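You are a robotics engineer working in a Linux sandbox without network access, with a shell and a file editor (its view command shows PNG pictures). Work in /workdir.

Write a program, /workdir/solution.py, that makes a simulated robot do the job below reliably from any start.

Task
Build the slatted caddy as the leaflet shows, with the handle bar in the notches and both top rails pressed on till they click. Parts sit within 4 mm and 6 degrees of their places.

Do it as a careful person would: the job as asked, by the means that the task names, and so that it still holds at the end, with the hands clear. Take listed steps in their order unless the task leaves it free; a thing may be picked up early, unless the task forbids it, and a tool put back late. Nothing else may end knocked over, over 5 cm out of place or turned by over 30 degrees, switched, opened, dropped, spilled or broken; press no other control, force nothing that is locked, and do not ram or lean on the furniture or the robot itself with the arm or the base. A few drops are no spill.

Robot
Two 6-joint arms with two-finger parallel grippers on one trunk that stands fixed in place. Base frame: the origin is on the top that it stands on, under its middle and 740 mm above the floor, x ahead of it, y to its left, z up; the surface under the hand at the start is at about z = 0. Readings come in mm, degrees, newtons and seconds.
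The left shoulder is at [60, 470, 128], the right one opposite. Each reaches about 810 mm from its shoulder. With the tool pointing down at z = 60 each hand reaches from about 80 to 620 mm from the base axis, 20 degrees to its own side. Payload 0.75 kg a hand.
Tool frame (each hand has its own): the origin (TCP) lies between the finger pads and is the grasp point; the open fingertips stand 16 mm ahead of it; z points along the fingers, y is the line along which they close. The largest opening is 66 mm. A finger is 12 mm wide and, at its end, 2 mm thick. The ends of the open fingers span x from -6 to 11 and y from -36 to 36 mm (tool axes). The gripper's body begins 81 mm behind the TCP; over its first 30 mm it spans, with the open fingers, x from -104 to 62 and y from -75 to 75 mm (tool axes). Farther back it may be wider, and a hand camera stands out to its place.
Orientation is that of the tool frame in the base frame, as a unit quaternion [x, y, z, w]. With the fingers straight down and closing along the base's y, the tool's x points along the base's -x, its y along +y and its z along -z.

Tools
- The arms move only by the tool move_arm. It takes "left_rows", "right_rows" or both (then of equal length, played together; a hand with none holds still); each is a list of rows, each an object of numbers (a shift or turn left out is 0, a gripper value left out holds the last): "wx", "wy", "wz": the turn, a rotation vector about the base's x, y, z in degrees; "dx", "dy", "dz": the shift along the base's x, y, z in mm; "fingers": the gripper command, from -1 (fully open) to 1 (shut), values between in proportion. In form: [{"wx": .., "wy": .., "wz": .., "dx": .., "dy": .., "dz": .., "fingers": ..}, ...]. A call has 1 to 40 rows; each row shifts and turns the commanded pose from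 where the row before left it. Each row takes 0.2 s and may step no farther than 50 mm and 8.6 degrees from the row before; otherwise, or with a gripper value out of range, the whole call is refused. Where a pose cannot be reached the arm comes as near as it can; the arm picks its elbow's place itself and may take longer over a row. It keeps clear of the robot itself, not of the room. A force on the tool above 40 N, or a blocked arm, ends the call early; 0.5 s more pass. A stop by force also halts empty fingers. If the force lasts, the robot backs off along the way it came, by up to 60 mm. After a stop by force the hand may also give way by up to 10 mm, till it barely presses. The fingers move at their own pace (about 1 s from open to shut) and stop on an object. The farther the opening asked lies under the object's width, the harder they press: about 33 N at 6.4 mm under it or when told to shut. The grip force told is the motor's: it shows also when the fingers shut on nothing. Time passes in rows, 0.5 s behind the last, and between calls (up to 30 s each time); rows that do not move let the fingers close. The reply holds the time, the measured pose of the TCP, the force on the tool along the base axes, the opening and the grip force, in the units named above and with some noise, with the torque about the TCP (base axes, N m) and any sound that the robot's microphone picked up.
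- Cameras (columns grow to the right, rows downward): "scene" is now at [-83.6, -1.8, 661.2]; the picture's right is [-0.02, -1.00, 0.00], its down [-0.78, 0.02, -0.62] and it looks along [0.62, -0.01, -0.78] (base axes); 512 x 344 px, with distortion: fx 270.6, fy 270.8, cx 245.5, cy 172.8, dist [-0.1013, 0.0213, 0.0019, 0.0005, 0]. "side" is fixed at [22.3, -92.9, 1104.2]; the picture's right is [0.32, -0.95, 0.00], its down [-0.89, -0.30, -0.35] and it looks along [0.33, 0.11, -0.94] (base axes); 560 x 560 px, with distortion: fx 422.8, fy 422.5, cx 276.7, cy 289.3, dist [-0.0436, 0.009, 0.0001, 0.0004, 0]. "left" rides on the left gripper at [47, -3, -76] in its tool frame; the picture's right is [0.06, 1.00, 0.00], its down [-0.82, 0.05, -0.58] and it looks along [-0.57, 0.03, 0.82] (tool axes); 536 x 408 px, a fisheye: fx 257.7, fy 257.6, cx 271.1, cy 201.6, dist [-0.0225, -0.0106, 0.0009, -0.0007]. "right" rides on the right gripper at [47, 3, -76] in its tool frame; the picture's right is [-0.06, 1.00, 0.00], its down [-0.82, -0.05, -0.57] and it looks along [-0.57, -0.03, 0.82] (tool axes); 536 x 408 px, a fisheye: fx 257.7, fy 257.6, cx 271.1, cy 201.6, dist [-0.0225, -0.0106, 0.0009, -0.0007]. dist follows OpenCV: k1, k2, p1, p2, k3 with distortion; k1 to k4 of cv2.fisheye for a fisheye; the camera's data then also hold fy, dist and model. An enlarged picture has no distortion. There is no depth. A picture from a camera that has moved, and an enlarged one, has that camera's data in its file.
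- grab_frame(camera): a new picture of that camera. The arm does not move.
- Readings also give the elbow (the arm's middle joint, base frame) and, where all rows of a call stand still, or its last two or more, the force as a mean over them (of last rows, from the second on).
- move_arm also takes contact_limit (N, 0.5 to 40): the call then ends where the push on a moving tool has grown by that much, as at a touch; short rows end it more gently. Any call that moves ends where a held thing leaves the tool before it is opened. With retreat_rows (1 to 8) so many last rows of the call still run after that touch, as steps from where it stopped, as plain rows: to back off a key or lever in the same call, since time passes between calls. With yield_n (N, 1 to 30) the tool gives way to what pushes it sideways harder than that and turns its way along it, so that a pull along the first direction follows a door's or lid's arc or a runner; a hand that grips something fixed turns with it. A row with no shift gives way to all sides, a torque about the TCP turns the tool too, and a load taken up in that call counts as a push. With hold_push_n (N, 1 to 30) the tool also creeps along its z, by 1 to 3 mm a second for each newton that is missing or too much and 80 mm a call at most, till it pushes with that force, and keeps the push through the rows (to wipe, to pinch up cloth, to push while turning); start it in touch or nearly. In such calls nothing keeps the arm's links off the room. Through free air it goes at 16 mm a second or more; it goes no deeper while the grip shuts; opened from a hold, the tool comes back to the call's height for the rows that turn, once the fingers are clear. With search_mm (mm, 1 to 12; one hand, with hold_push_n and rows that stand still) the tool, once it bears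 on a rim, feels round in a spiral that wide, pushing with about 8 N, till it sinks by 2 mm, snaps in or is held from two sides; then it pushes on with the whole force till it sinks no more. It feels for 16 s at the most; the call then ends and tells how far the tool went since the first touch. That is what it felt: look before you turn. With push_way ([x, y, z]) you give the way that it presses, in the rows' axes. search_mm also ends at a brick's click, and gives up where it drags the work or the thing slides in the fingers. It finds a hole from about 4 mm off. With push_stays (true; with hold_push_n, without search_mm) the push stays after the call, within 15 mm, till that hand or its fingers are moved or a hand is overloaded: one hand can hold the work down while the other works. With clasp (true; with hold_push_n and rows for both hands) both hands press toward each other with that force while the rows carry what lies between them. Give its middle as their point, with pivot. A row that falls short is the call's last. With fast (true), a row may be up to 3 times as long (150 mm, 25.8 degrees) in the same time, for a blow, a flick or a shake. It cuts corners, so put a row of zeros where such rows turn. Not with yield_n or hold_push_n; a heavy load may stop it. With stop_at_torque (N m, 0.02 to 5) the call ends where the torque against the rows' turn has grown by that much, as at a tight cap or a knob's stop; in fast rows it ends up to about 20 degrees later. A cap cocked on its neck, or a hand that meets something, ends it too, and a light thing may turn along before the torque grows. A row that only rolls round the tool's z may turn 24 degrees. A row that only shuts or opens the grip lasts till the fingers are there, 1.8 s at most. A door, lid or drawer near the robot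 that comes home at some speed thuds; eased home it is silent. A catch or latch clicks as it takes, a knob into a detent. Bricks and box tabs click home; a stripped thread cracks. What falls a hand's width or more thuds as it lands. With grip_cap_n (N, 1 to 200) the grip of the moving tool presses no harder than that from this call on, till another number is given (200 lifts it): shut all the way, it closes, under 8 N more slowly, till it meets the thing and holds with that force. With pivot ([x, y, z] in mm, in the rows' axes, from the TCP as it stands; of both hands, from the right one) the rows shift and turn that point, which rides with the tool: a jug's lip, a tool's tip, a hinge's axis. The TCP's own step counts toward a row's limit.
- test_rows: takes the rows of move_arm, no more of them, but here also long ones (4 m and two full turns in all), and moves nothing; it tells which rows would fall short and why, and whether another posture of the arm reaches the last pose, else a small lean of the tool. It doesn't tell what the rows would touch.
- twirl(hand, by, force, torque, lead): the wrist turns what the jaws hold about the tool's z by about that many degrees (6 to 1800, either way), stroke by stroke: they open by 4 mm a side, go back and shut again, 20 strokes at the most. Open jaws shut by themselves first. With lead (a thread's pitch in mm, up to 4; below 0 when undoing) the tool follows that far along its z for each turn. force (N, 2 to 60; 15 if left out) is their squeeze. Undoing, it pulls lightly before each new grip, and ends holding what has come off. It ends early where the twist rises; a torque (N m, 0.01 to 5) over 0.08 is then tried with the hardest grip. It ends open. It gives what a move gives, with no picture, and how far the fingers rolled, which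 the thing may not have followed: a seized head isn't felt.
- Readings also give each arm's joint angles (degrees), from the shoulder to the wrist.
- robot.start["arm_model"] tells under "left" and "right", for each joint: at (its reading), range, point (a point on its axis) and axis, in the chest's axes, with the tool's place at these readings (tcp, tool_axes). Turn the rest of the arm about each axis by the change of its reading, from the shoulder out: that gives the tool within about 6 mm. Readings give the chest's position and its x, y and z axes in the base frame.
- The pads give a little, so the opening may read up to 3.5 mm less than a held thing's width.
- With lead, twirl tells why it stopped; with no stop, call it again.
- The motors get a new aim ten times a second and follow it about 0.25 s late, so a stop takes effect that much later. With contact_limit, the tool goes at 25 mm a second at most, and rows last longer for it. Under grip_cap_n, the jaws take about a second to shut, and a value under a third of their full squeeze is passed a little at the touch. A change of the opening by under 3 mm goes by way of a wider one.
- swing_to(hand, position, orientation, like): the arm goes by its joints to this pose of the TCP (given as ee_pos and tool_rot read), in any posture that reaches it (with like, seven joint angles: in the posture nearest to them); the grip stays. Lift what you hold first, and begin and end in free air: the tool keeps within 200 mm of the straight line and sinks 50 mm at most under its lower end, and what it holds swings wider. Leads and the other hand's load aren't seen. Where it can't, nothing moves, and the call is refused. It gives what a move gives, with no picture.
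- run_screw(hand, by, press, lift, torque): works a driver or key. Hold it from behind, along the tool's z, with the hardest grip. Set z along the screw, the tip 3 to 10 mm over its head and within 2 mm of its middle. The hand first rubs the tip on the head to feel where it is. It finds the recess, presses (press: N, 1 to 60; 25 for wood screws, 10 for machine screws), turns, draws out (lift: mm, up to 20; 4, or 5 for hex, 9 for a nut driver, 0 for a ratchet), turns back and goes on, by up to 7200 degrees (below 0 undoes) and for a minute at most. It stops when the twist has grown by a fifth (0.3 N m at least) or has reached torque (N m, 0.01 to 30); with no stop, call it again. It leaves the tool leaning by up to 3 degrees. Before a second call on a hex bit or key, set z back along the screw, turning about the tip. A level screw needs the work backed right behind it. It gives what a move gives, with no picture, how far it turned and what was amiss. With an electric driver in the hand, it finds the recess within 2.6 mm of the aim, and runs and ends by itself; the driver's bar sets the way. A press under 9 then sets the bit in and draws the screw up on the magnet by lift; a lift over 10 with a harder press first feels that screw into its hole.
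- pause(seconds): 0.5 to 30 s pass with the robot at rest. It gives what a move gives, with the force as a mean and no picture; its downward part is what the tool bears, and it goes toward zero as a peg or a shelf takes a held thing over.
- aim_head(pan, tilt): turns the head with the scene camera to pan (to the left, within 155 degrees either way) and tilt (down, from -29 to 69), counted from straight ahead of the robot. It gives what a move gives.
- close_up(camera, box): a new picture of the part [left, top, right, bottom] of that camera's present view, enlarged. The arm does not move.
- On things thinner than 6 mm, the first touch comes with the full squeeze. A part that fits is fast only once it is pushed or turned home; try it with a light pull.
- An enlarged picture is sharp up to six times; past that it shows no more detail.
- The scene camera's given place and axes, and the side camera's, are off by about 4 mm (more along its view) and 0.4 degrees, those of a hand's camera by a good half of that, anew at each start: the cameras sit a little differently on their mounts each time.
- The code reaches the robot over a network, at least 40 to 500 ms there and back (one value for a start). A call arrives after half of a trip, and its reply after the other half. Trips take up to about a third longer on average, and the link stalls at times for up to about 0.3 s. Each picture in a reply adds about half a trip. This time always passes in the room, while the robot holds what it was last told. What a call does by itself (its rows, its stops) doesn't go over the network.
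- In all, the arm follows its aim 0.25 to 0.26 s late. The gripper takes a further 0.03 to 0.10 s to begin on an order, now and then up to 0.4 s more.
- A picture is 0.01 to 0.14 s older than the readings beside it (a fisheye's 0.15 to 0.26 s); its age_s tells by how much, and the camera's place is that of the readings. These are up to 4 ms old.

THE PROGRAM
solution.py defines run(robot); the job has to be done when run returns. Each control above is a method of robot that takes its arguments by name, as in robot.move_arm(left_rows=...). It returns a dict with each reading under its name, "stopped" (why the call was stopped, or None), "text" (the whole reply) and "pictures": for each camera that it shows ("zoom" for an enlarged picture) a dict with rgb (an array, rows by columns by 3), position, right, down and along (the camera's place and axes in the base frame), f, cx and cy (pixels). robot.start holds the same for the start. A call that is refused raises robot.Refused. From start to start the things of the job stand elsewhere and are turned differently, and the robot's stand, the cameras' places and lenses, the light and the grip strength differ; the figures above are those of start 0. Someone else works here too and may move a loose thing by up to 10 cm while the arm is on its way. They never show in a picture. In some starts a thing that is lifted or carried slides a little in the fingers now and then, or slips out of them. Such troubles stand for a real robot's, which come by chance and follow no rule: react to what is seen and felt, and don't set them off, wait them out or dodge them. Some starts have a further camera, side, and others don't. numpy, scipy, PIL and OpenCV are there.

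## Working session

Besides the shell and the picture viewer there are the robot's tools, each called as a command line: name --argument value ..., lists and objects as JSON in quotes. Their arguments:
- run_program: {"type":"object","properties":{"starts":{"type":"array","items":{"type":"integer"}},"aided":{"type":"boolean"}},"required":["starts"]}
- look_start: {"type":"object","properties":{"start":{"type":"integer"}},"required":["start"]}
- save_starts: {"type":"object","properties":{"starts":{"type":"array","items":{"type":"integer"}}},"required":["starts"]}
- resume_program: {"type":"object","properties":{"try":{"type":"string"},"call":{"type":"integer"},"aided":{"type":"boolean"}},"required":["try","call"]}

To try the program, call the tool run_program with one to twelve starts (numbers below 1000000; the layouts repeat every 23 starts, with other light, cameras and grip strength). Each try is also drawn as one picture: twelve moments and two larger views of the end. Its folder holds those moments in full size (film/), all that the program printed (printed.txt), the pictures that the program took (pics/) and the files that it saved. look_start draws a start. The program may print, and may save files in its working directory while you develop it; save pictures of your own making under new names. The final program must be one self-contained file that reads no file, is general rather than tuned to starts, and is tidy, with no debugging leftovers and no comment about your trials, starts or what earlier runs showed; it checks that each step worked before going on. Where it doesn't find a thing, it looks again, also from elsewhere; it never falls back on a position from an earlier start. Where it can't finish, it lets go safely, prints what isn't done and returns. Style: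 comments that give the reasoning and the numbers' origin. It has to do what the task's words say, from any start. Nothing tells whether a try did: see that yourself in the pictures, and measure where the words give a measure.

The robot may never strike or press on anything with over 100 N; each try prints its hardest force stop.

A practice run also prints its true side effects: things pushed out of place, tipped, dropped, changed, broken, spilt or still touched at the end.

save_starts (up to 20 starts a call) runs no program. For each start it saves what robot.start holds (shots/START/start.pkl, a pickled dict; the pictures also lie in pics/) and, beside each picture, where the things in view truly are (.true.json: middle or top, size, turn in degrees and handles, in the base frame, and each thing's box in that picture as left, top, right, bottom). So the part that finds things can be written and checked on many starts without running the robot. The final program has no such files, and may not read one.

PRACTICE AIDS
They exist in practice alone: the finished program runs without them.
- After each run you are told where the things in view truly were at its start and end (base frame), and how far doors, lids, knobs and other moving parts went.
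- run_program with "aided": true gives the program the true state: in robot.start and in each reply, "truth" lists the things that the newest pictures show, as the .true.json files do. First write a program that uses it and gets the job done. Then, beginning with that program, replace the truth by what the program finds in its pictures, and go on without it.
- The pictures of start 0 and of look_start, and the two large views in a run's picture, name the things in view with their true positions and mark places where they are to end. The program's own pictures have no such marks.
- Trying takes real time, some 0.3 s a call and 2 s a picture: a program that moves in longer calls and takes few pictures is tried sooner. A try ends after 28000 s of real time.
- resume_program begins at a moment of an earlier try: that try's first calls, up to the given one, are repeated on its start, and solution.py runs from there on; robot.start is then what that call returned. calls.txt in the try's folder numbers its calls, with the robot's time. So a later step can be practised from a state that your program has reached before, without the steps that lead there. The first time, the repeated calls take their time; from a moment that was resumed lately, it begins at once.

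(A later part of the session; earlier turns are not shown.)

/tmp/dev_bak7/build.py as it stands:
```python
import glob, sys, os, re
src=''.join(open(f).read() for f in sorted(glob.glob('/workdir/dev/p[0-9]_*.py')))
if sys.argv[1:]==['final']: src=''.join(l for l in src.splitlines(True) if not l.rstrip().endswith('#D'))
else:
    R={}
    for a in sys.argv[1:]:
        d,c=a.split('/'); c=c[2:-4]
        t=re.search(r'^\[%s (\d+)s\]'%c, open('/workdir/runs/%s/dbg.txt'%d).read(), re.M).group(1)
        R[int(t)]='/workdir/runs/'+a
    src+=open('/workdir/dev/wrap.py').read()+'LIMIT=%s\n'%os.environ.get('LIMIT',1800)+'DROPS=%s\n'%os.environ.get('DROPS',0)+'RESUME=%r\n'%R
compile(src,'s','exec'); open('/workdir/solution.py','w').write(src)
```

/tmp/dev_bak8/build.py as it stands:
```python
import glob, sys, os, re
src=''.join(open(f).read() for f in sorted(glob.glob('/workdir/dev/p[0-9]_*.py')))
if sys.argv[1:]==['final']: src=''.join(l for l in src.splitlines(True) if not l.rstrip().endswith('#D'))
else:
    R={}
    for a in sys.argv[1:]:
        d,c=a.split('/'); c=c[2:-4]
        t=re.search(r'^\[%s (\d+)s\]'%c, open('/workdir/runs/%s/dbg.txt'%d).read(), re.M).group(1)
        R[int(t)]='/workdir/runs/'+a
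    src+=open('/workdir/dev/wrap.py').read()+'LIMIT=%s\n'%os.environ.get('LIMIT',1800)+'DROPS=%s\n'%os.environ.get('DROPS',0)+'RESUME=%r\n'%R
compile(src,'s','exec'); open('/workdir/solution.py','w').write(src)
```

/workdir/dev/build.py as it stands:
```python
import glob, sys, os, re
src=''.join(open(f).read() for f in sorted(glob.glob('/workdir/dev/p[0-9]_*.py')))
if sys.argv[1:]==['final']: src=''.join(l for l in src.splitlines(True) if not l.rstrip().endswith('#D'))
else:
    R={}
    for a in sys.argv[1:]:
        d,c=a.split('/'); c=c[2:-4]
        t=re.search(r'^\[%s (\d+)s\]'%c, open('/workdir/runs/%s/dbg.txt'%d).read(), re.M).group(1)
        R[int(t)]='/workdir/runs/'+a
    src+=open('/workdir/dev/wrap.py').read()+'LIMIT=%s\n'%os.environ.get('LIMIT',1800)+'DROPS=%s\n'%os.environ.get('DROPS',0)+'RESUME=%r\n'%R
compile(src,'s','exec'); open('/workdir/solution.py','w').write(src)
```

```bash
cd /workdir && sed -n 1,500p dev/p4_job.py
```

```text
# --------------------------------------------------------------------------------- planning

class Seat:
    """A part's place on the base. mouth is how far above it the part first meets the caddy."""

    def __init__(self, step, kind, x, y, foot, first_touch):
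        self.step, self.kind, self.mouth = step, kind, first_touch - foot
        self.part = self.turned = None  # the part that is in it, and that part's pose
        self.place = pose((x, y, foot + SHAPES[kind].size[2] / 2), 90 * Z if x else 0 * Z)
        self.grips = [(cost, grip) for cost, grip in grips(kind) if self.leaves_room(grip)]

    def leaves_room(self, grip):
        """Whether a hand with this grip stays clear of the posts."""
        fingers = finger_shape(open_for(SHAPES[self.kind].size[1]))
        return all(distance(moved(self.place @ grip, fill(shape.boxes, 8)), SHAPES["base"].boxes).min()
                   > margin for shape, margin in [(fingers, 1), (WRIST, 5)])


def leaflet_seats():
    """The leaflet's steps 2 to 7; step 1 is the base itself."""
    upper, notch = PLATE_TOP + SLAT_HEIGHT, POST_TOP - NOTCH_DEPTH
    rows = [(2, "long slat", 0, POST_Y, PLATE_TOP, POST_TOP),
            (3, "end slat", POST_X, 0, PLATE_TOP, POST_TOP),
            (4, "long slat", 0, POST_Y, upper, POST_TOP),
            (5, "notched slat", POST_X, 0, upper, POST_TOP),
            (6, "handle bar", 0, 0, notch, POST_TOP),
            (7, "top rail", PEG_X, 0, POST_TOP, PEG_TOP)]
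    return [Seat(step, kind, s * x, s * y, foot, touch) for step, kind, x, y, foot, touch in rows
            for s in ((-1, 1) if x or y else (1,))]


# Where along each part to grip it, best first. Off its middle, the hand's camera (47 mm to
# the tool's +x) looks straight down on the nearer end.
GRIP_SPOTS = {"long slat": (35, 20, 48, 5), "end slat": (0, 8, -8), "notched slat": (22, -22),
              "handle bar": (50, 30, 70, 0), "top rail": (0, 20, 38)}
HORNS = (-31, 31)  # spots beside the notch; any part can be gripped there from any side
FINGERTIP = 16.0
CLICK_FORCES = (15, 22, 30)  # the robot stops by itself at 40 N
APPROACH = 35.0  # height over the mouth from which the hand first looks
STAGES = np.array([60, 30, 12, 0])  # of an approach, at which the room is checked
UNREACHABLE = 100.0
PASSING = 8.0  # the cost of passing a part from hand to hand


def symmetries(kind):
    """Turns after which a part is the same."""
    turns = [pose(), about(Z, 180)]
    return turns if kind == "notched slat" else turns + [about(X, 180), about(Y, 180)]


def grip_at(top, spot, tilt, short):
    """The tool's pose on a part that reaches top above and below its middle. The fingertips go
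    26 mm deep, or end so much short of the underside."""
    tip = FINGERTIP * sin(90 - tilt) + 8 * abs(sin(tilt))
    return pose((spot, 0, max(top - 10, tip + short - top))) @ about(X, 180) @ about(Y, tilt)


def grips(kind):
    """Cost and tool pose, in the part's frame, of the grips with which it can be put in.
    A tilt along the part lengthens the reach."""
    for (rank, spot), tilt in product(enumerate(GRIP_SPOTS[kind]), (0, -6, 6, -12, 12, -24, 24)):
        yield 0.5 * rank + (tilt / 12) ** 2, grip_at(SHAPES[kind].size[2] / 2, spot, tilt, 3)


def side_grips(shape, spots, tilts):
    """Cost and tool pose of grips from all four long sides."""
    for roll, yaw, spot, tilt in product(range(0, 360, 90), (0, 180), spots, tilts):
        turn = about(X, roll) @ about(Z, yaw)
        grip = turn @ grip_at(abs(turn[:3, 2]) @ shape.size / 2, spot - 8 * sin(tilt), tilt, 2)
        if distance(moved(grip, fill(WRIST.boxes, 15)), shape.boxes).min() > 8:
            yield (spot / 50) ** 2 + (tilt / 25) ** 2, grip


def end_grips(shape):
    for yaw, roll in product((0, 180), range(0, 360, 90)):
        yield 2, about(Z, yaw) @ about(X, roll) @ pose((shape.size[0] / 2 - 10) * X) @ about(Y, -90)


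def any_grips(kind):
    """For a part that can't be taken as usual."""
    shape = SHAPES[kind]
    far = shape.size[0] / 2 - (30 if kind == "handle bar" else 16)  # the bar's ends are narrower
    spots = HORNS if kind == "notched slat" else np.linspace(-far, far, 2 * int(far / 18) + 1)
    return [*side_grips(shape, spots, range(-60, 61, 20)), *end_grips(shape)]


def width_in(shape, grip):
    return abs(grip[:3, 1]) @ shape.size


def fit_together(shape, *two):
    """Whether two hands can have these grips on one part. Each comes from its own side, so
    that they meet at about a right angle."""
    if not 55 < angle(two[0][:3, 2], two[1][:3, 2]) < 118:
        return False
    a, b = (np.r_[finger_shape(open_for(width_in(shape, grip))).boxes, WRIST.boxes] for grip in two)
    relative = inv(two[0]) @ two[1]
    return all(distance(moved(frame, fill(one, 14)), other).min() > 6
               for frame, one, other in [(relative, b, a), (inv(relative), a, b)])


def strain(wrist):
    """Cost of a wrist place, from the shoulder. The arm is 606 long when straight, and grows
    shaky on the way there; close to its own foot the hand gets in the arm's way."""
    far, near = norm(wrist) - 545, 260 - norm(wrist[..., :2])
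    return np.where(far > 47, UNREACHABLE, (far.clip(0) / 25) ** 2 + (near.clip(0) / 50) ** 2)


def crowding(tcp):
    """Cost of a TCP place near the trunk, which the hand's body brushes at 95 mm."""
    return ((140 - norm(tcp[..., :2])).clip(0) / 14) ** 2


def effort(arm, tool, lift):
    """Cost of reaching a tool pose, and the poses that much above it and behind it."""
    tools = np.array([tool, raised(tool, lift), backed(tool, lift)])
    if tool[2, 2] > -0.45 or joint_room(arm.joints(tools)).min() < 7:
        return UNREACHABLE
    return strain(arm.wrist(tools)).max()


def cheapest(ways):
    """Those of the ways (a cost comes first in each) that can be done, the cheapest first."""
    return sorted((way for way in ways if way[0] < UNREACHABLE / 2), key=lambda way: way[0])


def open_for(width):
    """An opening that leaves room for an error of 6 mm."""
    return min(width + 12, 66)


# --------------------------------------------------------------------------------- building

HAND_VIEW = [110, 0, 430, 260]  # the part of a hand's picture that holds the work
HEAD_VIEWS = [(0, 58), (-30, 62), (30, 62)]  # the first one takes in the whole table
# Spreads in mm and degrees, in a thing's own axes: x, y, z and the turns about them.
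GUESSED = [7, 7, 0.3, 0.1, 0.1, 3]  # a thing on the table, as the search gives it
NUDGED = [0.7, 0.7, 0, 0, 0, 0.3]  # what the base may have shifted between two looks
SHOVED = [3, 3, 0, 0, 0, 1.5]
IN_SLOT = [1.5, 0.5, 0.2, 1.5, 0.1, 0.3]
IN_HAND = [1.0, 0.3, 1.0, 0.3, 1.0, 0.3]  # the pads fix y and the turns about x and z
SWIVELLED = [0.25, 0, 0.3, 0, 0.8, 0]
SLIPPED = [5, 0.2, 5, 0.2, 8, 0.2]
SEATED = [1, 0.6, 1, 0.6, 0.7, 0.3]
WEDGED = [4, 1, 15, 2, 8, 1]
FALLEN = [3, 3, 3, 5, 3, 2.5]
STIRRED = [0.3, 0.3, 0.3, 0.5, 0.2, 0.2]
SURE = 0.8  # true matches bear out nine tenths of the rims or more, false ones two thirds
LIKELY = 0.6  # enough for a thing that is known to be about there


class Builder:

    def __init__(self, robot):
        self.robot, self.world = robot, World()
        self.arms = [Arm(robot, self.world, side) for side in ("left", "right")]
        self.head = Thing(self.world, "camera")
        self.lens = {key: robot.start["pictures"]["scene"][key] for key in ("f", "cx", "cy", "dist")}
        self.frame = np.array(robot.start["pictures"]["scene"]["rgb"].shape[1::-1])
        self.head.put(None, pose(), [4, 4, 4, 0.4, 0.4, 0.4])
        self.head_view = None
        self.seats = leaflet_seats()
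        self.leaflet, self.base = self.world.add("leaflet"), self.world.add("base")
        self.holders, self.parts = [], []
        for kind, slats in [("long holder", 4 * ["long slat"]),
                            ("end holder", 2 * ["notched slat"] + 2 * ["end slat"])]:
            self.holders.append(self.world.add(kind))
            for slat, y in zip(slats, SLOTS):
                self.parts.append(self.world.add(slat))
                self.parts[-1].put(self.holders[-1], pose((0, y, HOLDER_FLOOR + SLAT_HEIGHT / 2)), IN_SLOT)
        self.parts += [self.world.add(kind) for kind in ("top rail", "top rail", "handle bar")]
        self.calibrated, self.nudges, self.slides = [], [], 0

    # ---- looking

    def turn_head(self, view):
        if view != self.head_view:
            self.robot.aim_head(pan=view[0], tilt=view[1])
            self.head_view = view
            self.world.loosen(self.head.errors, [1, 1, 1, 0.1, 0.1, 0.1])

    def scene_picture(self, things=(), round_about=None):
        """From the head: a close-up of the things or round about a place, or the whole view."""
        low, high = np.zeros(2), self.frame - 1.0
        points = [one.corners() for one in things]
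        if round_about is not None:
            points.append(round_about * (1, 1, 0) + grid((-150, 150), (-150, 150), [20]))
        if points:
            seen = moved(inv(self.head.at()), np.vstack(points))
            flat = seen[:, :2] / seen[:, 2:]
            flat *= 1 + self.lens["dist"][0] * norm(flat)[:, None] ** 2
            pixels = flat * self.lens["f"] + (self.lens["cx"], self.lens["cy"])
            middle = np.clip((pixels.min(0) + pixels.max(0)) / 2, 20, high - 20)
            half = np.maximum(np.ptp(pixels, axis=0) / 2 + 10, self.frame / 12)
            low, high = np.maximum(middle - half, low), np.minimum(middle + half, high)
        data = self.robot.close_up(camera="scene", box=[*low.tolist(), *high.tolist()])["pictures"]["zoom"]
        self.head.nominal = camera_pose(data)
        return Picture(data, self.head)

    def hand_picture(self, arm, view=HAND_VIEW):
        data = self.robot.close_up(camera=arm.side, box=view)["pictures"]["zoom"]
        return Picture(data, arm.camera)

    def confirm(self, thing, guesses, pictures, spread, least):
        """Takes the guessed pose that the pictures bear out best, if they do so well enough."""
        def support(guess, least):
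            thing.put(thing.parent, guess, np.zeros(6))
            return np.nan_to_num(self.world.track(thing, pictures, [spread], least))

        best = max(guesses, key=lambda guess: support(guess, 2)) if len(guesses) > 1 else guesses[0]
        if support(best, least) < least:
            thing.nominal = None
        return thing.known

    def find(self, thing, picture):
        """Looks all over a picture for a thing that stands on the table as it should, and tries
        the best guesses up close."""
        if thing is self.leaflet:
            thing.put(None, next(self.world.guess_leaflet(picture), None), np.zeros(6))
            return
        thing.put(None, pose(), GUESSED)
        group = self.world.group(thing)
        points = np.vstack([moved(one.at(), np.r_[one.shape.points - 2.5 * sum(one.shape.faces),
                                                  fill(one.shape.boxes[:1], 20, 4)]) for one in group])
        points = points[::len(points) // 150 + 1]
        thing.nominal = None
        rest = pose(-thing.shape.hull[0, 2] * Z)
        for _, guess in zip(range(5), self.world.guess_wood(picture, points, rest)):
            thing.put(None, guess, GUESSED)
            guesses = [guess, guess @ about(Z, 180)][:len(group)]  # what is on it may tell
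            if self.world.fit(picture, group, least=2) > 0.5 and self.confirm(
                    thing, guesses, [self.scene_picture(group)], GUESSED, SURE):
                return
            thing.nominal = None

    def likely_places(self, part):
        """Where to look for a fallen part: where the head sees stray wood, and then where the
        caddy hides things from the head."""
        middle = self.base.at()[:3, 3]
        for place in [part.last_place] * (part.last_place is not None) + [None]:
            picture = self.scene_picture(round_about=place)
            guesses = FallenSearch(self.world, [picture], part.shape).guesses(self.in_seats(part))
            yield from guesses[:1 + (place is None), :3, 3]
        yield from (middle, middle + (170, 80, 0), middle + (170, -80, 0))

    def in_seats(self, part):
        """Poses of a part that has dropped into its grooves or onto its pegs, at any depth."""
        return [self.base.at() @ raised(seat.place, height) for seat in self.open_seats()
                if seat.kind == part.kind for height in np.arange(0, seat.mouth, 2)]

    def find_fallen(self, part):
        """Looks for a part that may lie anyhow, with a hand's camera and the head's together:
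        either alone can't tell how high it lies."""
        for place in self.likely_places(part):
            arm = min(self.arms, key=lambda one: norm(one.shoulder - place))
            self.take_turn(arm)
            pictures = self.look_down(arm, place, 220), self.scene_picture(round_about=place)
            self.world.fit(pictures[0], [one for one in self.world.things if one.known and one.shape.wooden])
            for guess in FallenSearch(self.world, pictures, part.shape).guesses(self.in_seats(part)):
                turns = [pose(), about(X, 180)][:1 + (part.kind == "notched slat")]
                if self.confirm(part, guess @ turns, pictures, FALLEN, SURE):
                    debug("RECOVER found", part.kind, part.at()[:3, 3], part.at()[2, :3], part.support)  #D
                    seat, place = self.entered(part)
                    if seat and self.is_home(part, place) and self.is_fast(part):
                        self.seat(part, seat, place)
                    return
            self.park(arm)

    def lost(self):
        """What is needed but not placed, big things first: they explain most of a picture."""
        full = [one for one in self.holders if any(part.parent is one for part in self.parts)]
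        return [one for one in (self.leaflet, self.base, *full, *self.parts)
                if one.parent is None and not one.known]

    def survey(self):
        """With the hands out of the way: checks that all is where it was, and finds the rest."""
        self.turn_head(HEAD_VIEWS[0])
        doubted = []
        for thing in self.world.on(None):
            group = self.world.group(thing)
            if group:
                picture = self.scene_picture(group)
                self.world.loosen(thing.errors, SHOVED)
                if self.world.fit(picture, group, SURE) < SURE:
                    doubted.append((thing, thing.at()))
                    self.lose(thing)
                # Slats and bar were checked from close by as they went in, and nothing lifts them.
                built = [seat.part for seat in self.seats if seat.kind != "top rail"]
                for part in self.world.on(thing):
                    if part not in built:
                        self.inspect(part, [picture], 0.35)
        for view in HEAD_VIEWS:
            things = [one for one in self.lost() if "slat" not in one.kind]
            if things:
                self.turn_head(view)
                picture = self.scene_picture()
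                for thing in things:
                    self.find(thing, picture)
        self.turn_head(HEAD_VIEWS[0])
        for thing, frame in doubted:
            # What is nowhere else may be half hidden under a fallen part.
            if not thing.known and "slat" not in thing.kind:
                self.confirm(thing, [frame], [self.scene_picture(round_about=frame[:3, 3])], GUESSED, 0.5)
        for part in self.parts:
            if self.base.known and not part.known:
                part.parent = part.nominal = None  # its holder may be what is missing
                self.find_fallen(part)
        debug("survey", [(t.kind, t.at()[:3, 3].round().tolist(), round(heading(t.at()))) for t in self.world.on(None)], "lost", [t.kind for t in self.lost()])  #D

    def look_down(self, arm, place, height):
        """A picture from over a place, or from as near to that as the arm reaches with ease."""
        towards = place[:2] - arm.shoulder[:2]
        reach = np.clip(norm(towards) - 20, 280, 640 - 0.75 * height)
        spot = np.r_[arm.shoulder[:2] + reach * unit(towards), height]
        arm.travel(arm.joints(pose(spot, np.degrees(np.arctan2(*towards[::-1])) * Z) @ DOWN))
        return self.hand_picture(arm)

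    def calibrate(self, arm):
        """An arm's first look goes to the base, which can't be mistaken for anything else;
        the arm's error may at first be half of the slats' spacing."""
        for height in 260, 200:
            if arm not in self.calibrated:
                picture = self.look_down(arm, self.base.at()[:3, 3], height)
                if self.world.fit(picture, self.world.group(self.base), SURE) >= SURE:
                    self.calibrated.append(arm)
        if arm not in self.calibrated:
            raise Trouble(f"the {arm.side} hand does not see the base")

    def see(self, arm, thing):
        """A look with the hand's camera at a thing that is to be gripped."""
        picture, root = self.hand_picture(arm), thing.parent or thing
        if root in self.arms:
            self.check_grip(root)
            self.feel(thing, [picture])
        elif root in self.parts:
            if not self.world.track(thing, [picture], [STIRRED, FALLEN]) > LIKELY:
                self.lose(thing)
        elif not self.world.track(root, [picture], [NUDGED, SHOVED], 0.7, arm) >= 0.7:
            raise Trouble(f"the {root.kind} is not where it was")
        elif thing is not root and thing.support < LIKELY:
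            self.inspect(thing, [picture], LIKELY)
        if not thing.known:
            raise Trouble(f"the {thing.kind} is not where it was")

    def watch(self, arm):
        """Measures the held part against the caddy. The hand's camera tells best how it lies
        sideways, the head's how high it is and how it tilts."""
        part = arm.load
        self.check_grip(arm)
        pictures = self.hand_picture(arm), self.scene_picture([self.base, part])
        if not self.world.track(self.base, pictures, [NUDGED, SHOVED], SURE, arm) >= SURE:
            raise Trouble("the base is not where it was")
        self.feel(part, pictures)

    def check_grip(self, arm):
        if arm.opening < 5:  # the thinnest part reads 8.5 or more
            part = arm.load
            self.lose(part)
            raise Trouble(f"the {part.kind} has slipped out of the fingers")

    def feel(self, part, pictures):
        """Finds how a held part lies in the fingers, in which it may have slid or turned."""
        if not self.world.track(part, pictures, [SWIVELLED, SLIPPED], 0.7) < 0.7:
            return
        # Its heavier end may have swung right down about the pads.
        arm, was = part.parent, part.local()
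        pictures = [pictures[0], self.scene_picture([part, self.base])]
        pads = pose(FINGERTIP / 2 * Z)
        guesses = pads @ about(Y, np.arange(-105, 106, 15)) @ inv(pads) @ was
        guesses = guesses[(arm.at() @ guesses)[:, 2, 3] < part.at()[2, 3] + 1]
        debug("SWUNG")  #D
        if not self.confirm(part, guesses, pictures, SLIPPED, LIKELY):
            part.put(arm, was, IN_HAND)
            raise Trouble(f"the {part.kind} is not as it was gripped")

    def inspect(self, part, pictures, least):
        """Checks a part in a holder or the caddy. A seat whose part lies amiss is open again."""
        support = self.world.track(part, pictures, [np.multiply(0.3, SEATED), WEDGED])
        if support < least:
            self.lose(part)
        for seat in self.seats:
            if seat.part is part:
                debug("SEATED", part.kind, self.offset(part, seat.turned), support)  #D
                # A rail that has not clicked rests 2 mm high.
                loose = not self.is_fast(part) and self.gap(part, seat.turned) > 1.3
                if loose or not self.is_home(part, seat.turned):
                    seat.part = None

    def is_home(self, part, place):
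        off = self.offset(part, place)
        return norm(off[:3]) < 3.5 and norm(off[3:]) < 3  # the task allows 4 mm and 6 degrees

    def is_fast(self, part):
        """A rail must have been heard to snap on; the other parts just stand in their places."""
        rails = {part, *(seat.part for seat in self.seats if seat.kind == "top rail")} - {None}
        return part.kind != "top rail" or self.world.clicks >= len(rails)

    def entered(self, part):
        """The open seat in whose grooves or on whose pegs the part is, and its pose there."""
        for seat, turn in product(self.open_seats(), symmetries(part.kind)):
            if seat.kind == part.kind and seat.step == self.open_seats()[0].step:
                off = self.offset(part, seat.place @ turn)
                if norm(off[:2]) < 6 and norm(off[3:]) < 12 and off[2] < seat.mouth - 5:
                    return seat, seat.place @ turn
        return None, None

    def seat(self, part, seat, place):
        part.put(self.base, place, SEATED)
        seat.part, seat.turned = part, place

    def lose(self, thing):
        thing.last_place = thing.at()[:3, 3]
        thing.parent = thing.nominal = None
        for seat in self.seats:
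            if seat.part is thing:
                seat.part = None

    # ---- choosing

    def open_seats(self):
        return [seat for seat in self.seats if seat.part is None]

    def other(self, arm):
        return self.arms[arm is self.arms[0]]

    def spare(self, kind):
        """Parts of a kind that are not built in: first one in a hand, then one that lies about,
        and of those in a holder the nearest to the robot."""
        used = [seat.part for seat in self.seats]
        parts = [one for one in self.parts if one.kind == kind and one.known and one not in used]
        return sorted(parts, key=lambda one: (
            one.parent not in self.arms, one.parent in self.holders, -round(one.at()[2, 3] / 20), one.at()[0, 3]))

    def is_clear(self, arm, path, opening, skip=(), room=1.5):
        """Whether the hand can go through these poses, of which the last is the deepest."""
        path, tool = arm.joints(path), path[-1]
        if arm.clearance(path, opening, [*skip, *self.arms]).min() < room:
            return False
        # Near its own foot or the trunk, the robot has limits of its own.
        risky = norm(arm.wrist(tool)[:2]) < 300 or norm(tool[:2, 3]) < 190
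        return not (risky and arm.refuses(path[-1]))

    def can_take(self, arm, part, grip):
        tool, opening = part.at() @ grip, open_for(width_in(part.shape, grip))
        return self.is_clear(arm, np.r_[raised(tool, [50, 20]), backed(tool, STAGES)], opening, [part])

    def can_put(self, arm, part, grip, place):
        tool, opening = self.base.at() @ place @ grip, open_for(part.shape.size[1])
        return self.is_clear(arm, raised(tool, STAGES), opening, [part], 0)

    def ways_in(self, arm, kind, grip):
        """Cost, seat and the part's pose on the base, for each way to put in a part so gripped."""
        seats, ways = self.open_seats(), []
        for seat, turn in product(seats, symmetries(kind)):
            tool = self.base.at() @ seat.place @ turn @ grip
            if seat.step == seats[0].step and tool[2, 2] < -0.8:
                ways.append((effort(arm, tool, seat.mouth + APPROACH), seat, seat.place @ turn))
        return cheapest(ways)

    def usual_grips(self, arm, kind):
        """Cost and grip, and the part's pose on the base, for all that this arm can put in."""
        return cheapest((cost + more, turn @ grip, place) for (cost, grip), turn
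                        in product(self.open_seats()[0].grips, symmetries(kind))
                        for more, _, place in self.ways_in(arm, kind, turn @ grip))

    def direct_pick(self, part):
        """The easiest arm and grip that take a part and put it in, or None."""
        ways = cheapest((cost + effort(arm, part.at() @ grip, 55), arm, grip, place)
                        for arm in self.arms for cost, grip, place in self.usual_grips(arm, part.kind))
        return next(((arm, grip) for _, arm, grip, place in ways
                     if self.can_take(arm, part, grip) and self.can_put(arm, part, grip, place)), None)

    def second_grips(self, arm, part, passes=2):
        """Like usual_grips, with added grips (and no pose) from which the part is passed on again."""
        ways = self.usual_grips(arm, part.kind)
        if passes:
            onward = self.second_grips(self.other(arm), part, passes - 1)
            for cost, grip in *end_grips(part.shape), *side_grips(part.shape, HORNS, [0]):
                costs = (more for more, second, _ in onward if fit_together(part.shape, grip, second))
                ways.append((cost + PASSING + next(costs, UNREACHABLE), grip, None))
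        return cheapest(ways)

    def relay_pick(self, part):
        """The easiest arm and grip that take a part for the other hand to take over, or None."""
        onward = {arm: self.second_grips(self.other(arm), part) for arm in self.arms}
        ways, best = [], (UNREACHABLE, None)
        for (cost, grip), arm in product(any_grips(part.kind), self.arms):
            tool = part.at() @ grip
            ways.append((cost + (angle(tool[:3, 2], -Z) / 30) ** 2 + effort(arm, tool, 55), arm, grip))
        for cost, arm, grip in cheapest(ways):
            if onward[arm] and cost + onward[arm][0][0] < best[0] and self.can_take(arm, part, grip):
                costs = (more for more, second, _ in onward[arm] if fit_together(part.shape, grip, second))
                best = min(best, (cost + next(costs, UNREACHABLE), (arm, grip)), key=lambda way: way[0])
        return best[1]

    def free_shifts(self, part):
        """Cost and shift over the table, for those that take a part into nothing else. The more
        room a hand finds at the end, the cheaper."""
```

```bash
cd /workdir && sed -n 501,1000p dev/p4_job.py
```

```text
        ways = on_table(0, 0, heading(part.at()) + np.arange(0, 360, 30))[:, :3, 0]
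        shifts = ways[:, None] * np.arange(0, 121, 10)[:, None]
        points, room = moved(part.at(), fill(part.shape.boxes, 10, 1)) + shifts[:, :, None], np.inf
        for owner, frame, shape in self.world.bodies():
            if owner not in (part, *self.arms):
                room = np.minimum(room, distance(moved(inv(frame), points), shape.boxes).min(-1))
        free = np.logical_and.accumulate(room > np.minimum(room[:, :1], 0) - 1.5, axis=1)
        shifts = shifts[:, 3::2][free[:, 3::2]]
        best = np.full(len(shifts), -20.0)
        grips = [grip for _, grip in side_grips(part.shape, (-40, 0, 40), [0])
                 if len(shifts) and (part.at() @ grip)[2, 2] < -0.6]
        for arm, grip in product(self.arms, grips):
            q = arm.joints(pose(shifts) @ part.at() @ grip)
            opening = open_for(width_in(part.shape, grip))
            room = arm.clearance(q, opening, [part, *self.arms], floor=False)
            best = np.maximum(best, np.where(joint_room(q) > 12, room, -20))
        return cheapest(zip(norm(shifts) / 15 + 14 - best.clip(None, 14), shifts))

    def touches(self, part, shift):
        """Cost, arm, tool pose and depth of press with which shut fingers can slide a part: from
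        behind it, or else by friction on its upper face, which works badly on a slope."""
        frame, ways = part.at(), []

        def surface(way):
            own = way @ frame[:3, :3]
            return frame[:3, 3] + way * (200 - entry(200 * own, -own[None], part.shape.hull[None])[0])

        spots = [(3 + 40 * (1 - np.abs(frame[2, 1:3]).max()), surface(Z), 5)]
        if abs(sin(2 * (heading(frame) - np.degrees(np.arctan2(shift[1], shift[0]))))) < 0.1:
            spots.append((0, surface(-unit(shift)) - 14 * unit(shift) - 3 * Z, 0))
        for (cost, spot, press), arm, yaw, tilt in product(spots, self.arms, range(0, 360, 30), (0, -25, 25)):
            tool = backed(pose(spot, yaw * Z) @ DOWN @ about(Y, tilt), FINGERTIP)
            cost += abs(tilt) / 20 + max(effort(arm, one, 50) for one in (tool, pose(shift) @ tool))
            ways.append((cost, arm, tool, press))
        return cheapest(ways)

    def nudging(self, part):
        """The best arm, tool pose, depth of press and shift that slide a part, or None. A way
        that has been tried from this very place did not work."""
        tried = [shift for place, shift in self.nudges if norm(place - part.at()[:3, 3]) < 12]
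        shifts = [way for way in self.free_shifts(part)
                  if all(angle(unit(way[1]), unit(old)) > 40 for old in tried)]
        ways = cheapest((cost + more, *touch, shift) for cost, shift in shifts[:25]
                        for more, *touch in self.touches(part, shift))
        for _, arm, tool, press, shift in ways[:400]:
            path = pose(np.outer((1, 0.5), shift)) @ tool
            if (self.is_clear(arm, np.r_[raised(path[:1], 50), path], 0, [part], 0)
                    and self.is_clear(arm, backed(tool, STAGES), 0, [part] * bool(press), 0)):
                return arm, tool, press, shift
        return None

    def meeting(self, part, grips):
        """A pose in the air at which the left and the right hand can have these grips, or None.
        Both point down and inwards alike. Beyond the caddy is best, in case the part falls."""
        left, right = grips[self.arms[0]], grips[self.arms[1]]
        up, side = -unit(left[:3, 2] + right[:3, 2]), unit(right[:3, 2] - left[:3, 2])
        centred = np.eye(4)
        centred[:3, :3] = np.cross(side, up), side, up
        centred = centred @ pose(-(left[:3, 3] + right[:3, 3]) / 2)
        ways = []
        for x, z, yaw in product((270, 320, 370), (200, 250), (0, -20, 20)):
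            frame = pose((x, 0, z), yaw * Z) @ centred
            ways.append((z / 50 - x / 100 + abs(yaw) / 20
                         + sum(effort(arm, frame @ grips[arm], 70) for arm in self.arms), frame))
        for _, frame in cheapest(ways):
            if all(self.is_clear(arm, backed(frame @ grips[arm], STAGES), 66, [] if arm.load else [part], 20)
                   for arm in self.arms):
                return frame
        return None

    def awkwardness(self, frames):
        """For each pose of the base, the cost of reaching all seats that are still open."""
        total, taken = 0, []
        for seat in self.open_seats():
            part = next((one for one in self.spare(seat.kind) if one not in taken), None)
            if part is None:
                continue
            taken.append(part)
            best = np.full(len(frames), UNREACHABLE)
            for arm, (cost, grip) in product(self.arms, seat.grips):
                cost += min(2 * PASSING, *(effort(arm, part.at() @ turn @ grip, 55)
                                             for turn in symmetries(seat.kind)))
                tools = raised(seat.place @ symmetries(seat.kind)[:2] @ grip, seat.mouth + APPROACH)
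                wrists = moved(frames, arm.wrist(tools) + arm.shoulder) - arm.shoulder
                costs = strain(wrists) + crowding(moved(frames, tools[:, :3, 3]))
                best = np.minimum(best, cost + costs.min(1))
            total = total + np.minimum(best, 40)
        return total

    def base_room(self, frames):
        """The room round the base's plate in each of these poses."""
        plate = self.base.shape.boxes[0]
        rim = fill([box(plate[:, 0], plate[:, 1], (10, 10))], 12)
        rim = rim[(np.abs(rim) == plate[1]).any(1)]
        points, room = moved(frames, rim), np.full(frames.shape[:-2], 50.0)
        for owner, frame, shape in self.world.bodies():
            if owner not in (*self.arms, *self.world.group(self.base)):
                room = np.minimum(room, distance(moved(inv(frame), points), shape.hull[None]).min(-1))
        return room

    def better_place(self):
        """A step (see change) that slides the base to where the hands reach it better, or None."""
        now = self.base.at()
        shifts = grid(np.arange(-180, 61, 12), np.arange(-144, 145, 12), np.arange(-90, 91, 7.5))
        steps = np.insert(shifts, [2, 2, 2], 0, axis=1)
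        frames = changed(now, steps)
        cost = self.awkwardness(frames) + norm(shifts[:, :2]) / 50 + np.abs(shifts[:, 2]) / 20
        order = np.argsort(cost)
        order = order[cost[order] < self.awkwardness(now[None])[0] - 5]  # worth the trouble
        shares = np.linspace(0.1, 1, 10)[:, None]
        wanted = np.minimum(self.base_room(now) - 1 + 10 * shares[:, 0], 12)
        for first in range(0, len(order), 200):
            some = steps[order[first:first + 200]]
            some = some[self.base_room(changed(now, some)) >= wanted[-1]]
            for step in some:
                if (self.base_room(changed(now, shares * step)) >= wanted).all():
                    return step
        return None

    # ---- handling

    def park(self, arm):
        if np.abs(arm.q - PARK).max() > 5:
            arm.travel(PARK)
            arm.swing(PARK)

    def take_turn(self, arm):
        """Only one arm works at a time."""
        self.park(self.other(arm))
        self.calibrate(arm)

    def close_on(self, arm, thing, grip, width):
        """Comes up to a thing along the fingers, looking twice, and shuts them on it."""
        # The last look is from where the fingertips are just short of the thing.
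        lengths = np.arange(60, 0, -2)
        room = distance(moved(backed(grip, lengths), fill(finger_shape(0).boxes, 6)), thing.shape.boxes)
        short = lengths[np.argmax(room.min(1) < 8)] + 2
        arm.fingers(open_for(width))
        arm.travel(arm.joints(backed(thing.at() @ grip, short + 35)))
        self.see(arm, thing)
        arm.go(backed(thing.at() @ grip, short))
        self.see(arm, thing)
        tool = thing.at() @ grip
        arm.settle(backed(tool, short), 1.0, frame=tool)
        if arm.follow(arm.line(backed(tool, 1), 5), contact_limit=10):
            if norm(change(arm.at(), tool)[:3]) > 4:
                raise Trouble(f"the fingers met something on their way to the {thing.kind}")
        else:
            arm.settle(tool, 1.2, frame=tool)
        debug("grip miss", change(pose(), inv(tool) @ arm.at()), arm.force)  #D
        arm.fingers(0)
        debug("opening", arm.opening, arm.force)  #D
        if not width - 4.5 < arm.opening < width + 2:  # the pads give by up to 3.5 mm
            raise Trouble(f"the fingers missed the {thing.kind}")

    def take(self, arm, part, grip):
        self.close_on(arm, part, grip, width_in(part.shape, grip))
        # The pads centre the part and square it up; its place along them stays.
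        off = change(inv(grip), inv(arm.at()) @ part.at())
        part.put(arm, changed(inv(grip), off * (1, 0, 1, 0, 1, 0)), IN_HAND)

    def pick(self, arm, part, grip):
        self.take_turn(arm)
        self.take(arm, part, grip)
        seat, place = self.entered(part)
        if seat and self.lower(arm, place):
            return self.release(arm, seat, place)
        heights = np.arange(65, 170, 13)
        room = arm.clearance(arm.joints(raised(arm.at(), heights)), arm.opening)
        self.withdraw(arm, heights[np.argmax(np.minimum(room, 15))])
        self.check_grip(arm)
        self.feel(part, [self.hand_picture(arm)])
        debug("in hand", change(inv(grip), part.local()), arm.opening)  #D

    def pass_on(self, giver):
        """Passes the held part to the other hand."""
        part, taker = giver.load, self.other(giver)
        for _, grip, place in self.second_grips(taker, part):
            if fit_together(part.shape, inv(part.local()), grip) and (
                    place is None or self.can_put(taker, part, grip, place)):
                frame = self.meeting(part, {giver: inv(part.local()), taker: grip})
                if frame is not None:
                    break
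        else:
            raise Trouble(f"the {part.kind} can't be put in as it is held")
        debug("PASS", part.kind, giver.side, inv(part.local())[:3, 2:].T.ravel(), grip[:3, 2:].T.ravel(), frame[:3, 3])  #D
        if taker not in self.calibrated:
            self.take_turn(taker)
        self.take_turn(giver)
        giver.travel(giver.joints(frame @ inv(part.local())))
        self.check_grip(giver)
        self.feel(part, [self.hand_picture(giver), self.scene_picture([part])])
        if fit_together(part.shape, inv(part.local()), grip):  # else it has slid, and is planned anew
            opening = open_for(giver.opening)
            self.take(taker, part, grip)
            giver.fingers(opening)
            self.withdraw(giver, 70, backed)
            self.park(giver)
            self.check_grip(taker)
            self.feel(part, [self.hand_picture(taker)])
            debug("in hand", change(inv(grip), part.local()), taker.opening)  #D

    def nudge(self, part, arm, tool, press, shift):
        """Slides a fallen part that no hand can grip to where there is more room."""
        debug("NUDGE", shift, arm.side, tool[:3, 2:].T.ravel(), press)  #D
        touch = inv(part.at()) @ tool
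        self.nudges.append((part.at()[:3, 3], shift))
        self.take_turn(arm)
        arm.fingers(0)
        arm.travel(arm.joints(backed(tool, 50)))
        self.see(arm, part)
        tool = part.at() @ touch
        arm.go(backed(tool, 20))
        arm.follow(arm.line(raised(tool, -press), 4), pressing=True, contact_limit=12)
        debug("touch", arm.force, change(tool, arm.at()))  #D
        arm.follow(arm.line(pose(shift) @ raised(tool, -press), 5), pressing=True, contact_limit=15)
        debug("slid", arm.force, change(tool, arm.at()))  #D
        self.withdraw(arm, 50)
        self.lose(part)
        part.last_place += shift
        self.back_off()
        self.survey()

    def set_down(self, arm):
        """Lays the held part on the freest spot of the table that the arm reaches."""
        part = arm.load
        spots = grid(np.arange(120, 520, 30), np.arange(-480, 481, 30), [20])
        spots = spots[np.abs(norm(spots - arm.shoulder) - 390) < 80]
        room = np.min([distance(moved(inv(frame), spots), shape.hull[None]) for owner, frame, shape
                       in self.world.bodies() if owner not in (*self.arms, part)], axis=0)
        spot = spots[room.argmax()]
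        tool = pose(spot, np.degrees(np.arctan2(*(spot - arm.shoulder)[1::-1])) * Z) @ DOWN
        self.take_turn(arm)
        arm.travel(arm.joints(raised(tool, 190)))
        arm.follow(arm.line(tool, 5), pressing=True, contact_limit=6)
        arm.fingers(66)
        self.lose(part)
        self.withdraw(arm, 120)

    def withdraw(self, arm, length, way=raised):
        """Straight up or back as far as the arm gets, and slowly while it is among things."""
        lengths = np.r_[0, 3, 7, 12, 18, np.arange(26, length, 12)]
        path = arm.joints(way(arm.at(), np.r_[lengths[lengths < length], length]))
        path = path[joint_room(path) > 0]
        stopped = arm.follow(path, pressing=True) if len(path) else None
        if arm.load and arm.force[2] < -7:  # a part weighs under 1 N, the caddy some 10
            arm.follow(path[::-1], pressing=True)
            arm.fingers(open_for(arm.opening))
            self.lose(arm.load)
            raise Trouble("the caddy came up with the part")
        if stopped:
            raise Trouble(f"the {arm.side} arm was held up ({stopped})")

    def slide_base(self, step):
        """Drags the base by a post. It twists in the grip, so the head watches how it follows."""
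        start, shares = self.base.at(), np.linspace(0, 1, 9)
        frames, ways = changed(start, shares[:, None] * step), []
        for arm, (sx, sy), yaw in product(self.arms, CORNERS, range(0, 360, 90)):
            grip = pose((sx * POST_X, sy * POST_Y, 75), yaw * Z) @ DOWN
            costs = np.array([effort(arm, frame @ grip, 70) for frame in frames])
            count = np.argmax(np.r_[costs, UNREACHABLE] >= UNREACHABLE)
            if count > 2:
                ways.append((costs[:count].mean() - 3 * count, arm, grip, count - 1))
        for _, arm, grip, last in sorted(ways, key=lambda way: way[0]):
            if all(self.is_clear(arm, raised(frames[k] @ grip, STAGES), open_for(POST),
                                 self.world.group(self.base) if k else [self.base])
                   for k in (0, last // 2, last)):
                break
        else:
            raise Trouble("no hand can take hold of the base")
        debug("slide", step, arm.side, grip[:3, 3], last)  #D
        self.take_turn(arm)
        self.close_on(arm, self.base, grip, POST)
        for _ in range(8):
            left = change(self.base.at() @ grip, frames[last] @ grip)
            size = max(norm(left[:2]) / 70, abs(left[5]) / 25)
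            debug("left", left, arm.force)  #D
            if size < 0.1:
                break
            ahead = changed(self.base.at(), change(self.base.at(), frames[last]) * (1, 1, 0, 0, 0, 1) / max(size, 1))
            before = arm.at()
            aim = changed(arm.tool(arm.goal), change(arm.tool(arm.q), before))
            stopped = arm.follow(arm.line(ahead @ inv(self.base.at()) @ aim, 8), pressing=True)
            guess = arm.at() @ inv(before) @ self.base.at()
            self.base.put(None, on_table(*guess[:2, 3], heading(guess)), [10, 10, 0.5, 0.2, 0.2, 5])
            caddy = self.world.group(self.base)
            if self.world.fit(self.scene_picture(caddy), caddy, SURE) < SURE or stopped:
                break
        arm.fingers(66)
        self.withdraw(arm, 100)
        self.base.loosen(SHOVED)
        self.see(arm, self.base)

    def offset(self, part, place):
        """Of a part from its place on the base: along, across and up; roll, pitch and yaw."""
        upright = pose(place[:3, 3], heading(place) * Z)
        return change(pose(), inv(self.base.at() @ upright) @ part.at() @ inv(place) @ upright)

    def gap(self, part, place):
        """How far the part's higher end is above its place."""
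        off = self.offset(part, place)
        return off[2] + abs(part.shape.size[0] / 2 * sin(off[4]))

    def holding(self, part, place, height):
        """The tool's pose that holds the part so high over its place."""
        return self.base.at() @ raised(place, height) @ inv(part.local())

    def enter(self, arm, seat, place, sway):
        """Lines the held part up just over its seat, and feels for the way in."""
        part, hover = arm.load, seat.mouth + 5
        foot = (part.local() @ inv(place) @ raised(place, -part.shape.size[2] / 2))[:3, 3]
        arm.go(self.holding(part, place, hover), pace=6)
        for _ in range(3):
            self.watch(arm)
            off = self.offset(part, place)
            arm.settle(self.holding(part, place, hover), 0.6, foot)
            debug("hover", off, self.offset(part, place), change(part.nominal, part.local()))  #D
            if norm(off[:2]) < 3 and norm(off[3:]) < 2:  # so small a correction is sure
                break
        # The arm is a spring: 9 mm beyond the mouth, a part that is held up is pressed with
        # some 6 N, and the hand has come 2 to 5 mm of the way.
        arm.wriggle(self.offset(part, place)[2] - seat.mouth + 1, 8, foot, sway)
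        debug("pushed", self.offset(part, place), arm.force)  #D
        # 12 mm deep it shows whether both ends are in: one that is held up tilts the part.
        self.sink(arm, place, max(seat.mouth - 12, 4))
        self.watch(arm)
        debug("entered?", self.offset(part, place), change(part.nominal, part.local()))  #D
        return self.gap(part, place) < seat.mouth - 6

    def sink(self, arm, place, height):
        """Goes on down till the held part is at this height or bears on something. Friction
        may hold the arm several mm short of its aim."""
        for _ in range(3):
            rest = self.offset(arm.load, place)[2] - height
            if rest > 1.5 and arm.force[2] < 4:
                arm.shift(-min(rest + 2, 7), 2.5)

    def lower(self, arm, place):
        """Takes a part that has entered the rest of the way, levelling it first."""
        part = arm.load
        start = self.offset(part, place)[2]
        heights = np.linspace(start, -2, int(max(start, 0) / 4) + 2)
        stopped = arm.follow(arm.joints(self.holding(part, place, heights)), pressing=True, contact_limit=12)
        if not stopped:
            self.sink(arm, place, 0)
        debug("down", self.offset(part, place), arm.force, stopped)  #D
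        if part.kind == "top rail" and self.gap(part, place) < 6:
            for force in CLICK_FORCES:
                arm.push(force, 30)
                debug("pressed", self.offset(part, place), arm.force)  #D
                arm.follow(arm.line(raised(arm.at(), -1), 4), pressing=True)  # takes the push off
                if self.is_fast(part):
                    return True
        return self.gap(part, place) < 4

    def insert(self, arm, seat, place):
        part = arm.load
        self.take_turn(arm)
        arm.travel(arm.joints(self.holding(part, place, seat.mouth + APPROACH)))
        self.watch(arm)
        debug("above", self.offset(part, place), "mouth", seat.mouth)  #D
        for sway in 3, 4, 5, 5, 6:
            if self.enter(arm, seat, place, sway) and self.lower(arm, place):
                break
            self.withdraw(arm, max(seat.mouth + 10 - self.offset(part, place)[2], 8))
        else:
            raise Trouble(f"the {part.kind} does not go in")
        self.release(arm, seat, place)

    def release(self, arm, seat, place):
        """Lets go of a part that is down, and checks that it sits in its place."""
        part = arm.load
        self.check_grip(arm)
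        arm.fingers(open_for(part.shape.size[1]))
        self.seat(part, seat, place)
        self.withdraw(arm, max(60, 150 - arm.at()[2, 3]))
        self.base.loosen(NUDGED)
        pictures = self.hand_picture(arm), self.scene_picture([self.base])
        for picture in pictures:
            self.world.fit(picture, [one for one in self.world.group(self.base) if one is not part])
        self.inspect(part, pictures, LIKELY)
        if seat.part is None:
            raise Trouble(f"the {part.kind} is not in its place")

    def advance(self):
        """Takes the next step: picks a part up, passes it on or puts it in."""
        kind = self.open_seats()[0].kind
        parts = self.spare(kind)
        if not self.base.known or not parts:
            raise Trouble(f"can't see the {kind if self.base.known else 'base'}")
        for arm in self.arms:
            if arm.load is parts[0]:
                grip = inv(arm.load.local())
                for _, seat, place in self.ways_in(arm, kind, grip):
                    if self.can_put(arm, arm.load, grip, place):
                        debug("PLAN put", kind, arm.side, seat.place[:3, 3], arm.joints(self.base.at() @ place @ grip))  #D
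                        return self.insert(arm, seat, place)
                return self.pass_on(arm)
            if arm.load:
                return self.set_down(arm)
        if len(self.open_seats()) == len(self.seats) and self.slides < 3:
            step = self.better_place()
            self.slides = 3 if step is None else self.slides + 1
            if step is not None:
                return self.slide_base(step)
        # A part that lies about is cleared away first, even if it takes both hands.
        strays = [part for part in parts if part.parent not in self.holders]
        for some, planner in product((strays, parts[len(strays):]), (self.direct_pick, self.relay_pick)):
            for part in some:
                way = planner(part)
                if way:
                    debug("PLAN pick", kind, way[0].side, way[1][:3, 3], way[1][:3, 2], (part.at() @ way[1])[:3, 2])  #D
                    return self.pick(way[0], part, way[1])
        for part in self.parts:
            fallen = part.known and part.parent is None and part.last_place is not None
            way = fallen and self.nudging(part)
            if way:
                return self.nudge(part, *way)
        raise Trouble(f"no hand can take the {kind} to its place")

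    def back_off(self):
        """Takes both hands out of the way; a part that is still held comes along."""
        for arm in self.arms:
            if arm.load and arm.opening < 5:
                self.lose(arm.load)
        for arm in sorted(self.arms, key=lambda one: one.load is not None):
            if np.abs(arm.q - PARK).max() > 5:
                arm.goal, arm.trim = arm.q, arm.trim.clip(-0.7, 0.7)
                if not arm.load:
                    arm.fingers(open_for(arm.opening))
                    self.withdraw(arm, 45, backed)
                self.withdraw(arm, max(190 - arm.at()[2, 3], 0))
                arm.swing(arm.q)  # a sudden stop leaves the command unknown
                self.park(arm)

    def empty_hands(self):
        for arm in self.arms:
            if arm.load:
                self.set_down(arm)
                self.park(arm)

    def add_part(self):
        """Three slides of the base, a pick and three passes are the most that a part should take."""
        count = len(self.open_seats())
        for _ in range(9):
            checkpoint(self)  #D
            self.advance()
            if len(self.open_seats()) < count:
                return
        raise Trouble(f"the {self.open_seats()[0].kind} gets no nearer to its place")

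    def build(self):
        """After a setback it looks round and goes on; after several it lays down what it holds,
        to start afresh with that part. The last look round checks the finished caddy."""
        setbacks, fewest = 0, len(self.seats)
        while setbacks < 9:
            try:
                self.back_off()
                if setbacks in (3, 6):
                    self.empty_hands()
                self.survey()
                if not self.open_seats():
                    return print("The caddy is built.")
                while self.open_seats():
                    self.add_part()
                    if len(self.open_seats()) < fewest:
                        setbacks, fewest = 0, len(self.open_seats())
            except (Trouble, self.robot.Refused) as trouble:
                print(f"Setback: {trouble}.")
                debug("TROUBLE", trouble)  #D
                checkpoint(self)  #D
                setbacks += 1
        self.give_up()

    def give_up(self):
        for step in self.back_off, self.empty_hands:
            try:
                step()
            except (Trouble, self.robot.Refused) as trouble:
                print(f"While clearing the hands: {trouble}.")
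        print("Not done. Not in place:", ", ".join(seat.kind for seat in self.open_seats()) or "unchecked")


def run(robot):
    builder = Builder(robot)
    for arm in builder.arms:
        arm.swing(PARK)
    builder.build()
```

```bash
cd /workdir && cp -r dev /tmp/dev_bak9 && python dev/build.py && tail -3 solution.py && cat dev/wrap.py
```

```text
LIMIT=1800
DROPS=0
RESUME={}

# ======================= development harness =======================
import pickle, os, io, time, traceback, json, sys
np.set_printoptions(precision=1, suppress=True, linewidth=250)
_S = dict(calls=0, fits=0, t=0, log=None, pic=None)
def debug(*a):
    print(f"[{_S['calls']} {_S['t']:.0f}s]", *a, file=_S['log'], flush=True)
class _Pick(pickle.Pickler):
    def persistent_id(self, o):
        if isinstance(o, Shape): return 'shape:' + next(k for k, v in SHAPES.items() if v is o)
        if isinstance(o, _Robot): return 'robot'
        if isinstance(o, Picture): return None
    def reducer_override(self, o):
        if isinstance(o, type) and o.__name__ in ('Builder', 'World', 'Arm', 'Thing', 'Seat'): return (eval, (f'__import__("builtins")._ns["{o.__name__}"]',))
        return NotImplemented
def _load(f, robot=None, ns=None):
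    import builtins; builtins._ns = ns or globals()
    class U(pickle.Unpickler):
        def persistent_load(self, k): return robot if k == 'robot' else builtins._ns['SHAPES'][k[6:]]
    return U(open(f, 'rb')).load()
def checkpoint(b):
    _Pick(open(f"ck{_S['calls']}.pkl", 'wb')).dump(b); debug('checkpoint')
class _Robot:
    def __init__(s, r): s._r = r; s.start = r.start; s.Refused = r.Refused
    def __getattr__(s, name):
        def call(**k):
            if time.time() - _S['t0'] > LIMIT: raise SystemError('real time limit')
            D = _S.get('drop')
            if D and name == 'move_arm' and D[0] + '_rows' in k:
                key = D[0] + '_rows'; rows = k[key]; i = max(int((D[1] - _S['t']) / 0.2), 0)
                if 'fingers' in rows[0]: _S['drop'] = None
                elif i < len(rows) - 2:
                    _S['drop'] = None; rows = [dict(r) for r in rows[:i + 4]]; rows[i]['fingers'] = max(1 - (D[2] + 5) / 33, -1)
                    _S['calls'] += 2; s._r.move_arm(**{key: rows}); o = s._r.move_arm(**{key: [{'fingers': 1}]}); o['stopped'] = 'induced drop'; _S['t'] = o['time']; debug('INDUCED', _S['t'] - D[3], o[D[0] + '_ee_pos']); return o
            _S['calls'] += 1; o = getattr(s._r, name)(**k); _S['t'] = o.get('time', _S['t'])
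            extra = [l for l in o['text'].split('\n') if not l.startswith(('left_', 'right_', 'time', 'chest', 'head pan', 'left joints', 'right joints'))]
            if extra and name not in ('close_up', 'test_rows'): debug('TEXT', name, extra)
            if name == 'test_rows' and 'every row' not in o['text']: debug('test', o['text'][:150])
            if 'truth' in o: _S['truth'] = o.pop('truth')
            return o
        return call
_pinit = Picture.__init__
def _init(s, data, camera):
    _pinit(s, data, camera); s.meta = {k: v for k, v in data.items() if k != 'rgb'}; s.meta['call'] = _S['calls']
Picture.__init__ = _init
_fit = World.fit
def _logfit(w, picture, things, *a, **k):
    _S['fits'] += 1; n = _S['fits']
    _Pick(open(f"fits/{n}.pkl", 'wb')).dump((w, picture.meta, picture.camera, things))
    b = inv(picture.camera.at()) @ things[0].at(); s = _fit(w, picture, things, *a, **k); c = change(b, inv(picture.camera.at()) @ things[0].at())
    debug(f"   fit{n} {picture.camera.parent.side if picture.camera.parent else 'scene'} {things[0].kind}x{len(things)} {s:.2f} d={norm(c[:3]):.1f}/{norm(c[3:]):.1f}"); return s
World.fit = _logfit
_follow = Arm.follow
def _logfollow(a, path, *x, **k):
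    q0, aim0, t0 = a.q.copy(), a.solve(a.command), _S['t']; r = _follow(a, path, *x, **k)
    _S['mv'].write(json.dumps(dict(call=_S['calls'], side=a.side, n=len(path), dt=_S['t'] - t0, q0=q0.tolist(), aim0=aim0.tolist(), want=np.array(path[-1]).tolist(), q=a.q.tolist(), aim=a.solve(a.command).tolist(), f=a.force.tolist(), stop=r, fn=sys._getframe(1).f_code.co_name)) + '\n'); _S['mv'].flush(); return r
Arm.follow = _logfollow
Thing.last_place = None; Builder.slides = 3; World.clicks = 0; Builder.nudges = []
_take = Builder.take; _rng = []
def _droptake(b, arm, part, grip):
    first = part.parent not in b.arms; _take(b, arm, part, grip)
    if not _rng: _rng.append(np.random.default_rng(int(abs(arm.q[0]) * 1e4) + _S['calls']))
    if first and not getattr(part, 'dropped', 0) and _rng[0].random() < DROPS:
        part.dropped = 1; _S['drop'] = (arm.side, _S['t'] + _rng[0].uniform(1.0, 10), arm.opening, _S['t'])
Builder.take = _droptake
_ff = Builder.find_fallen
def _logff(b, part):
    _Pick(open(f"ff{_S['calls']}.pkl", 'wb')).dump((b, part)); _ff(b, part)
    debug('TRUTH', [(t['name'], t['centre'], t.get('yaw')) for t in _S.get('truth', []) if t['name'].split()[-1] == part.kind.split()[-1] and part.last_place is not None and norm(np.array(t['centre'][:2]) - (part.at()[:2, 3] if part.known else part.last_place[:2])) < (30 if part.known else 150)])
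Builder.find_fallen = _logff
_run = run
def run(robot):
    os.makedirs('fits', exist_ok=True); _S['log'] = open('dbg.txt', 'w'); _S['mv'] = open('mv.txt', 'w'); r = _Robot(robot); t0 = _S['t0'] = time.time()
    try:
        if RESUME:
            assert robot.start['time'] > 1, 'resume build used on a fresh start'
            ck = RESUME[min(RESUME, key=lambda t: abs(t - robot.start['time']))]; print(ck[-22:])
            _S['calls'] = int(ck.split('ck')[-1][:-4]); _load(ck, r).build()
        else: _run(r)
    except Exception:
        debug(traceback.format_exc()); print(traceback.format_exc()[-200:])
    print('real %.0fs cpu %.0fs' % (time.time() - t0, time.process_time()))
```

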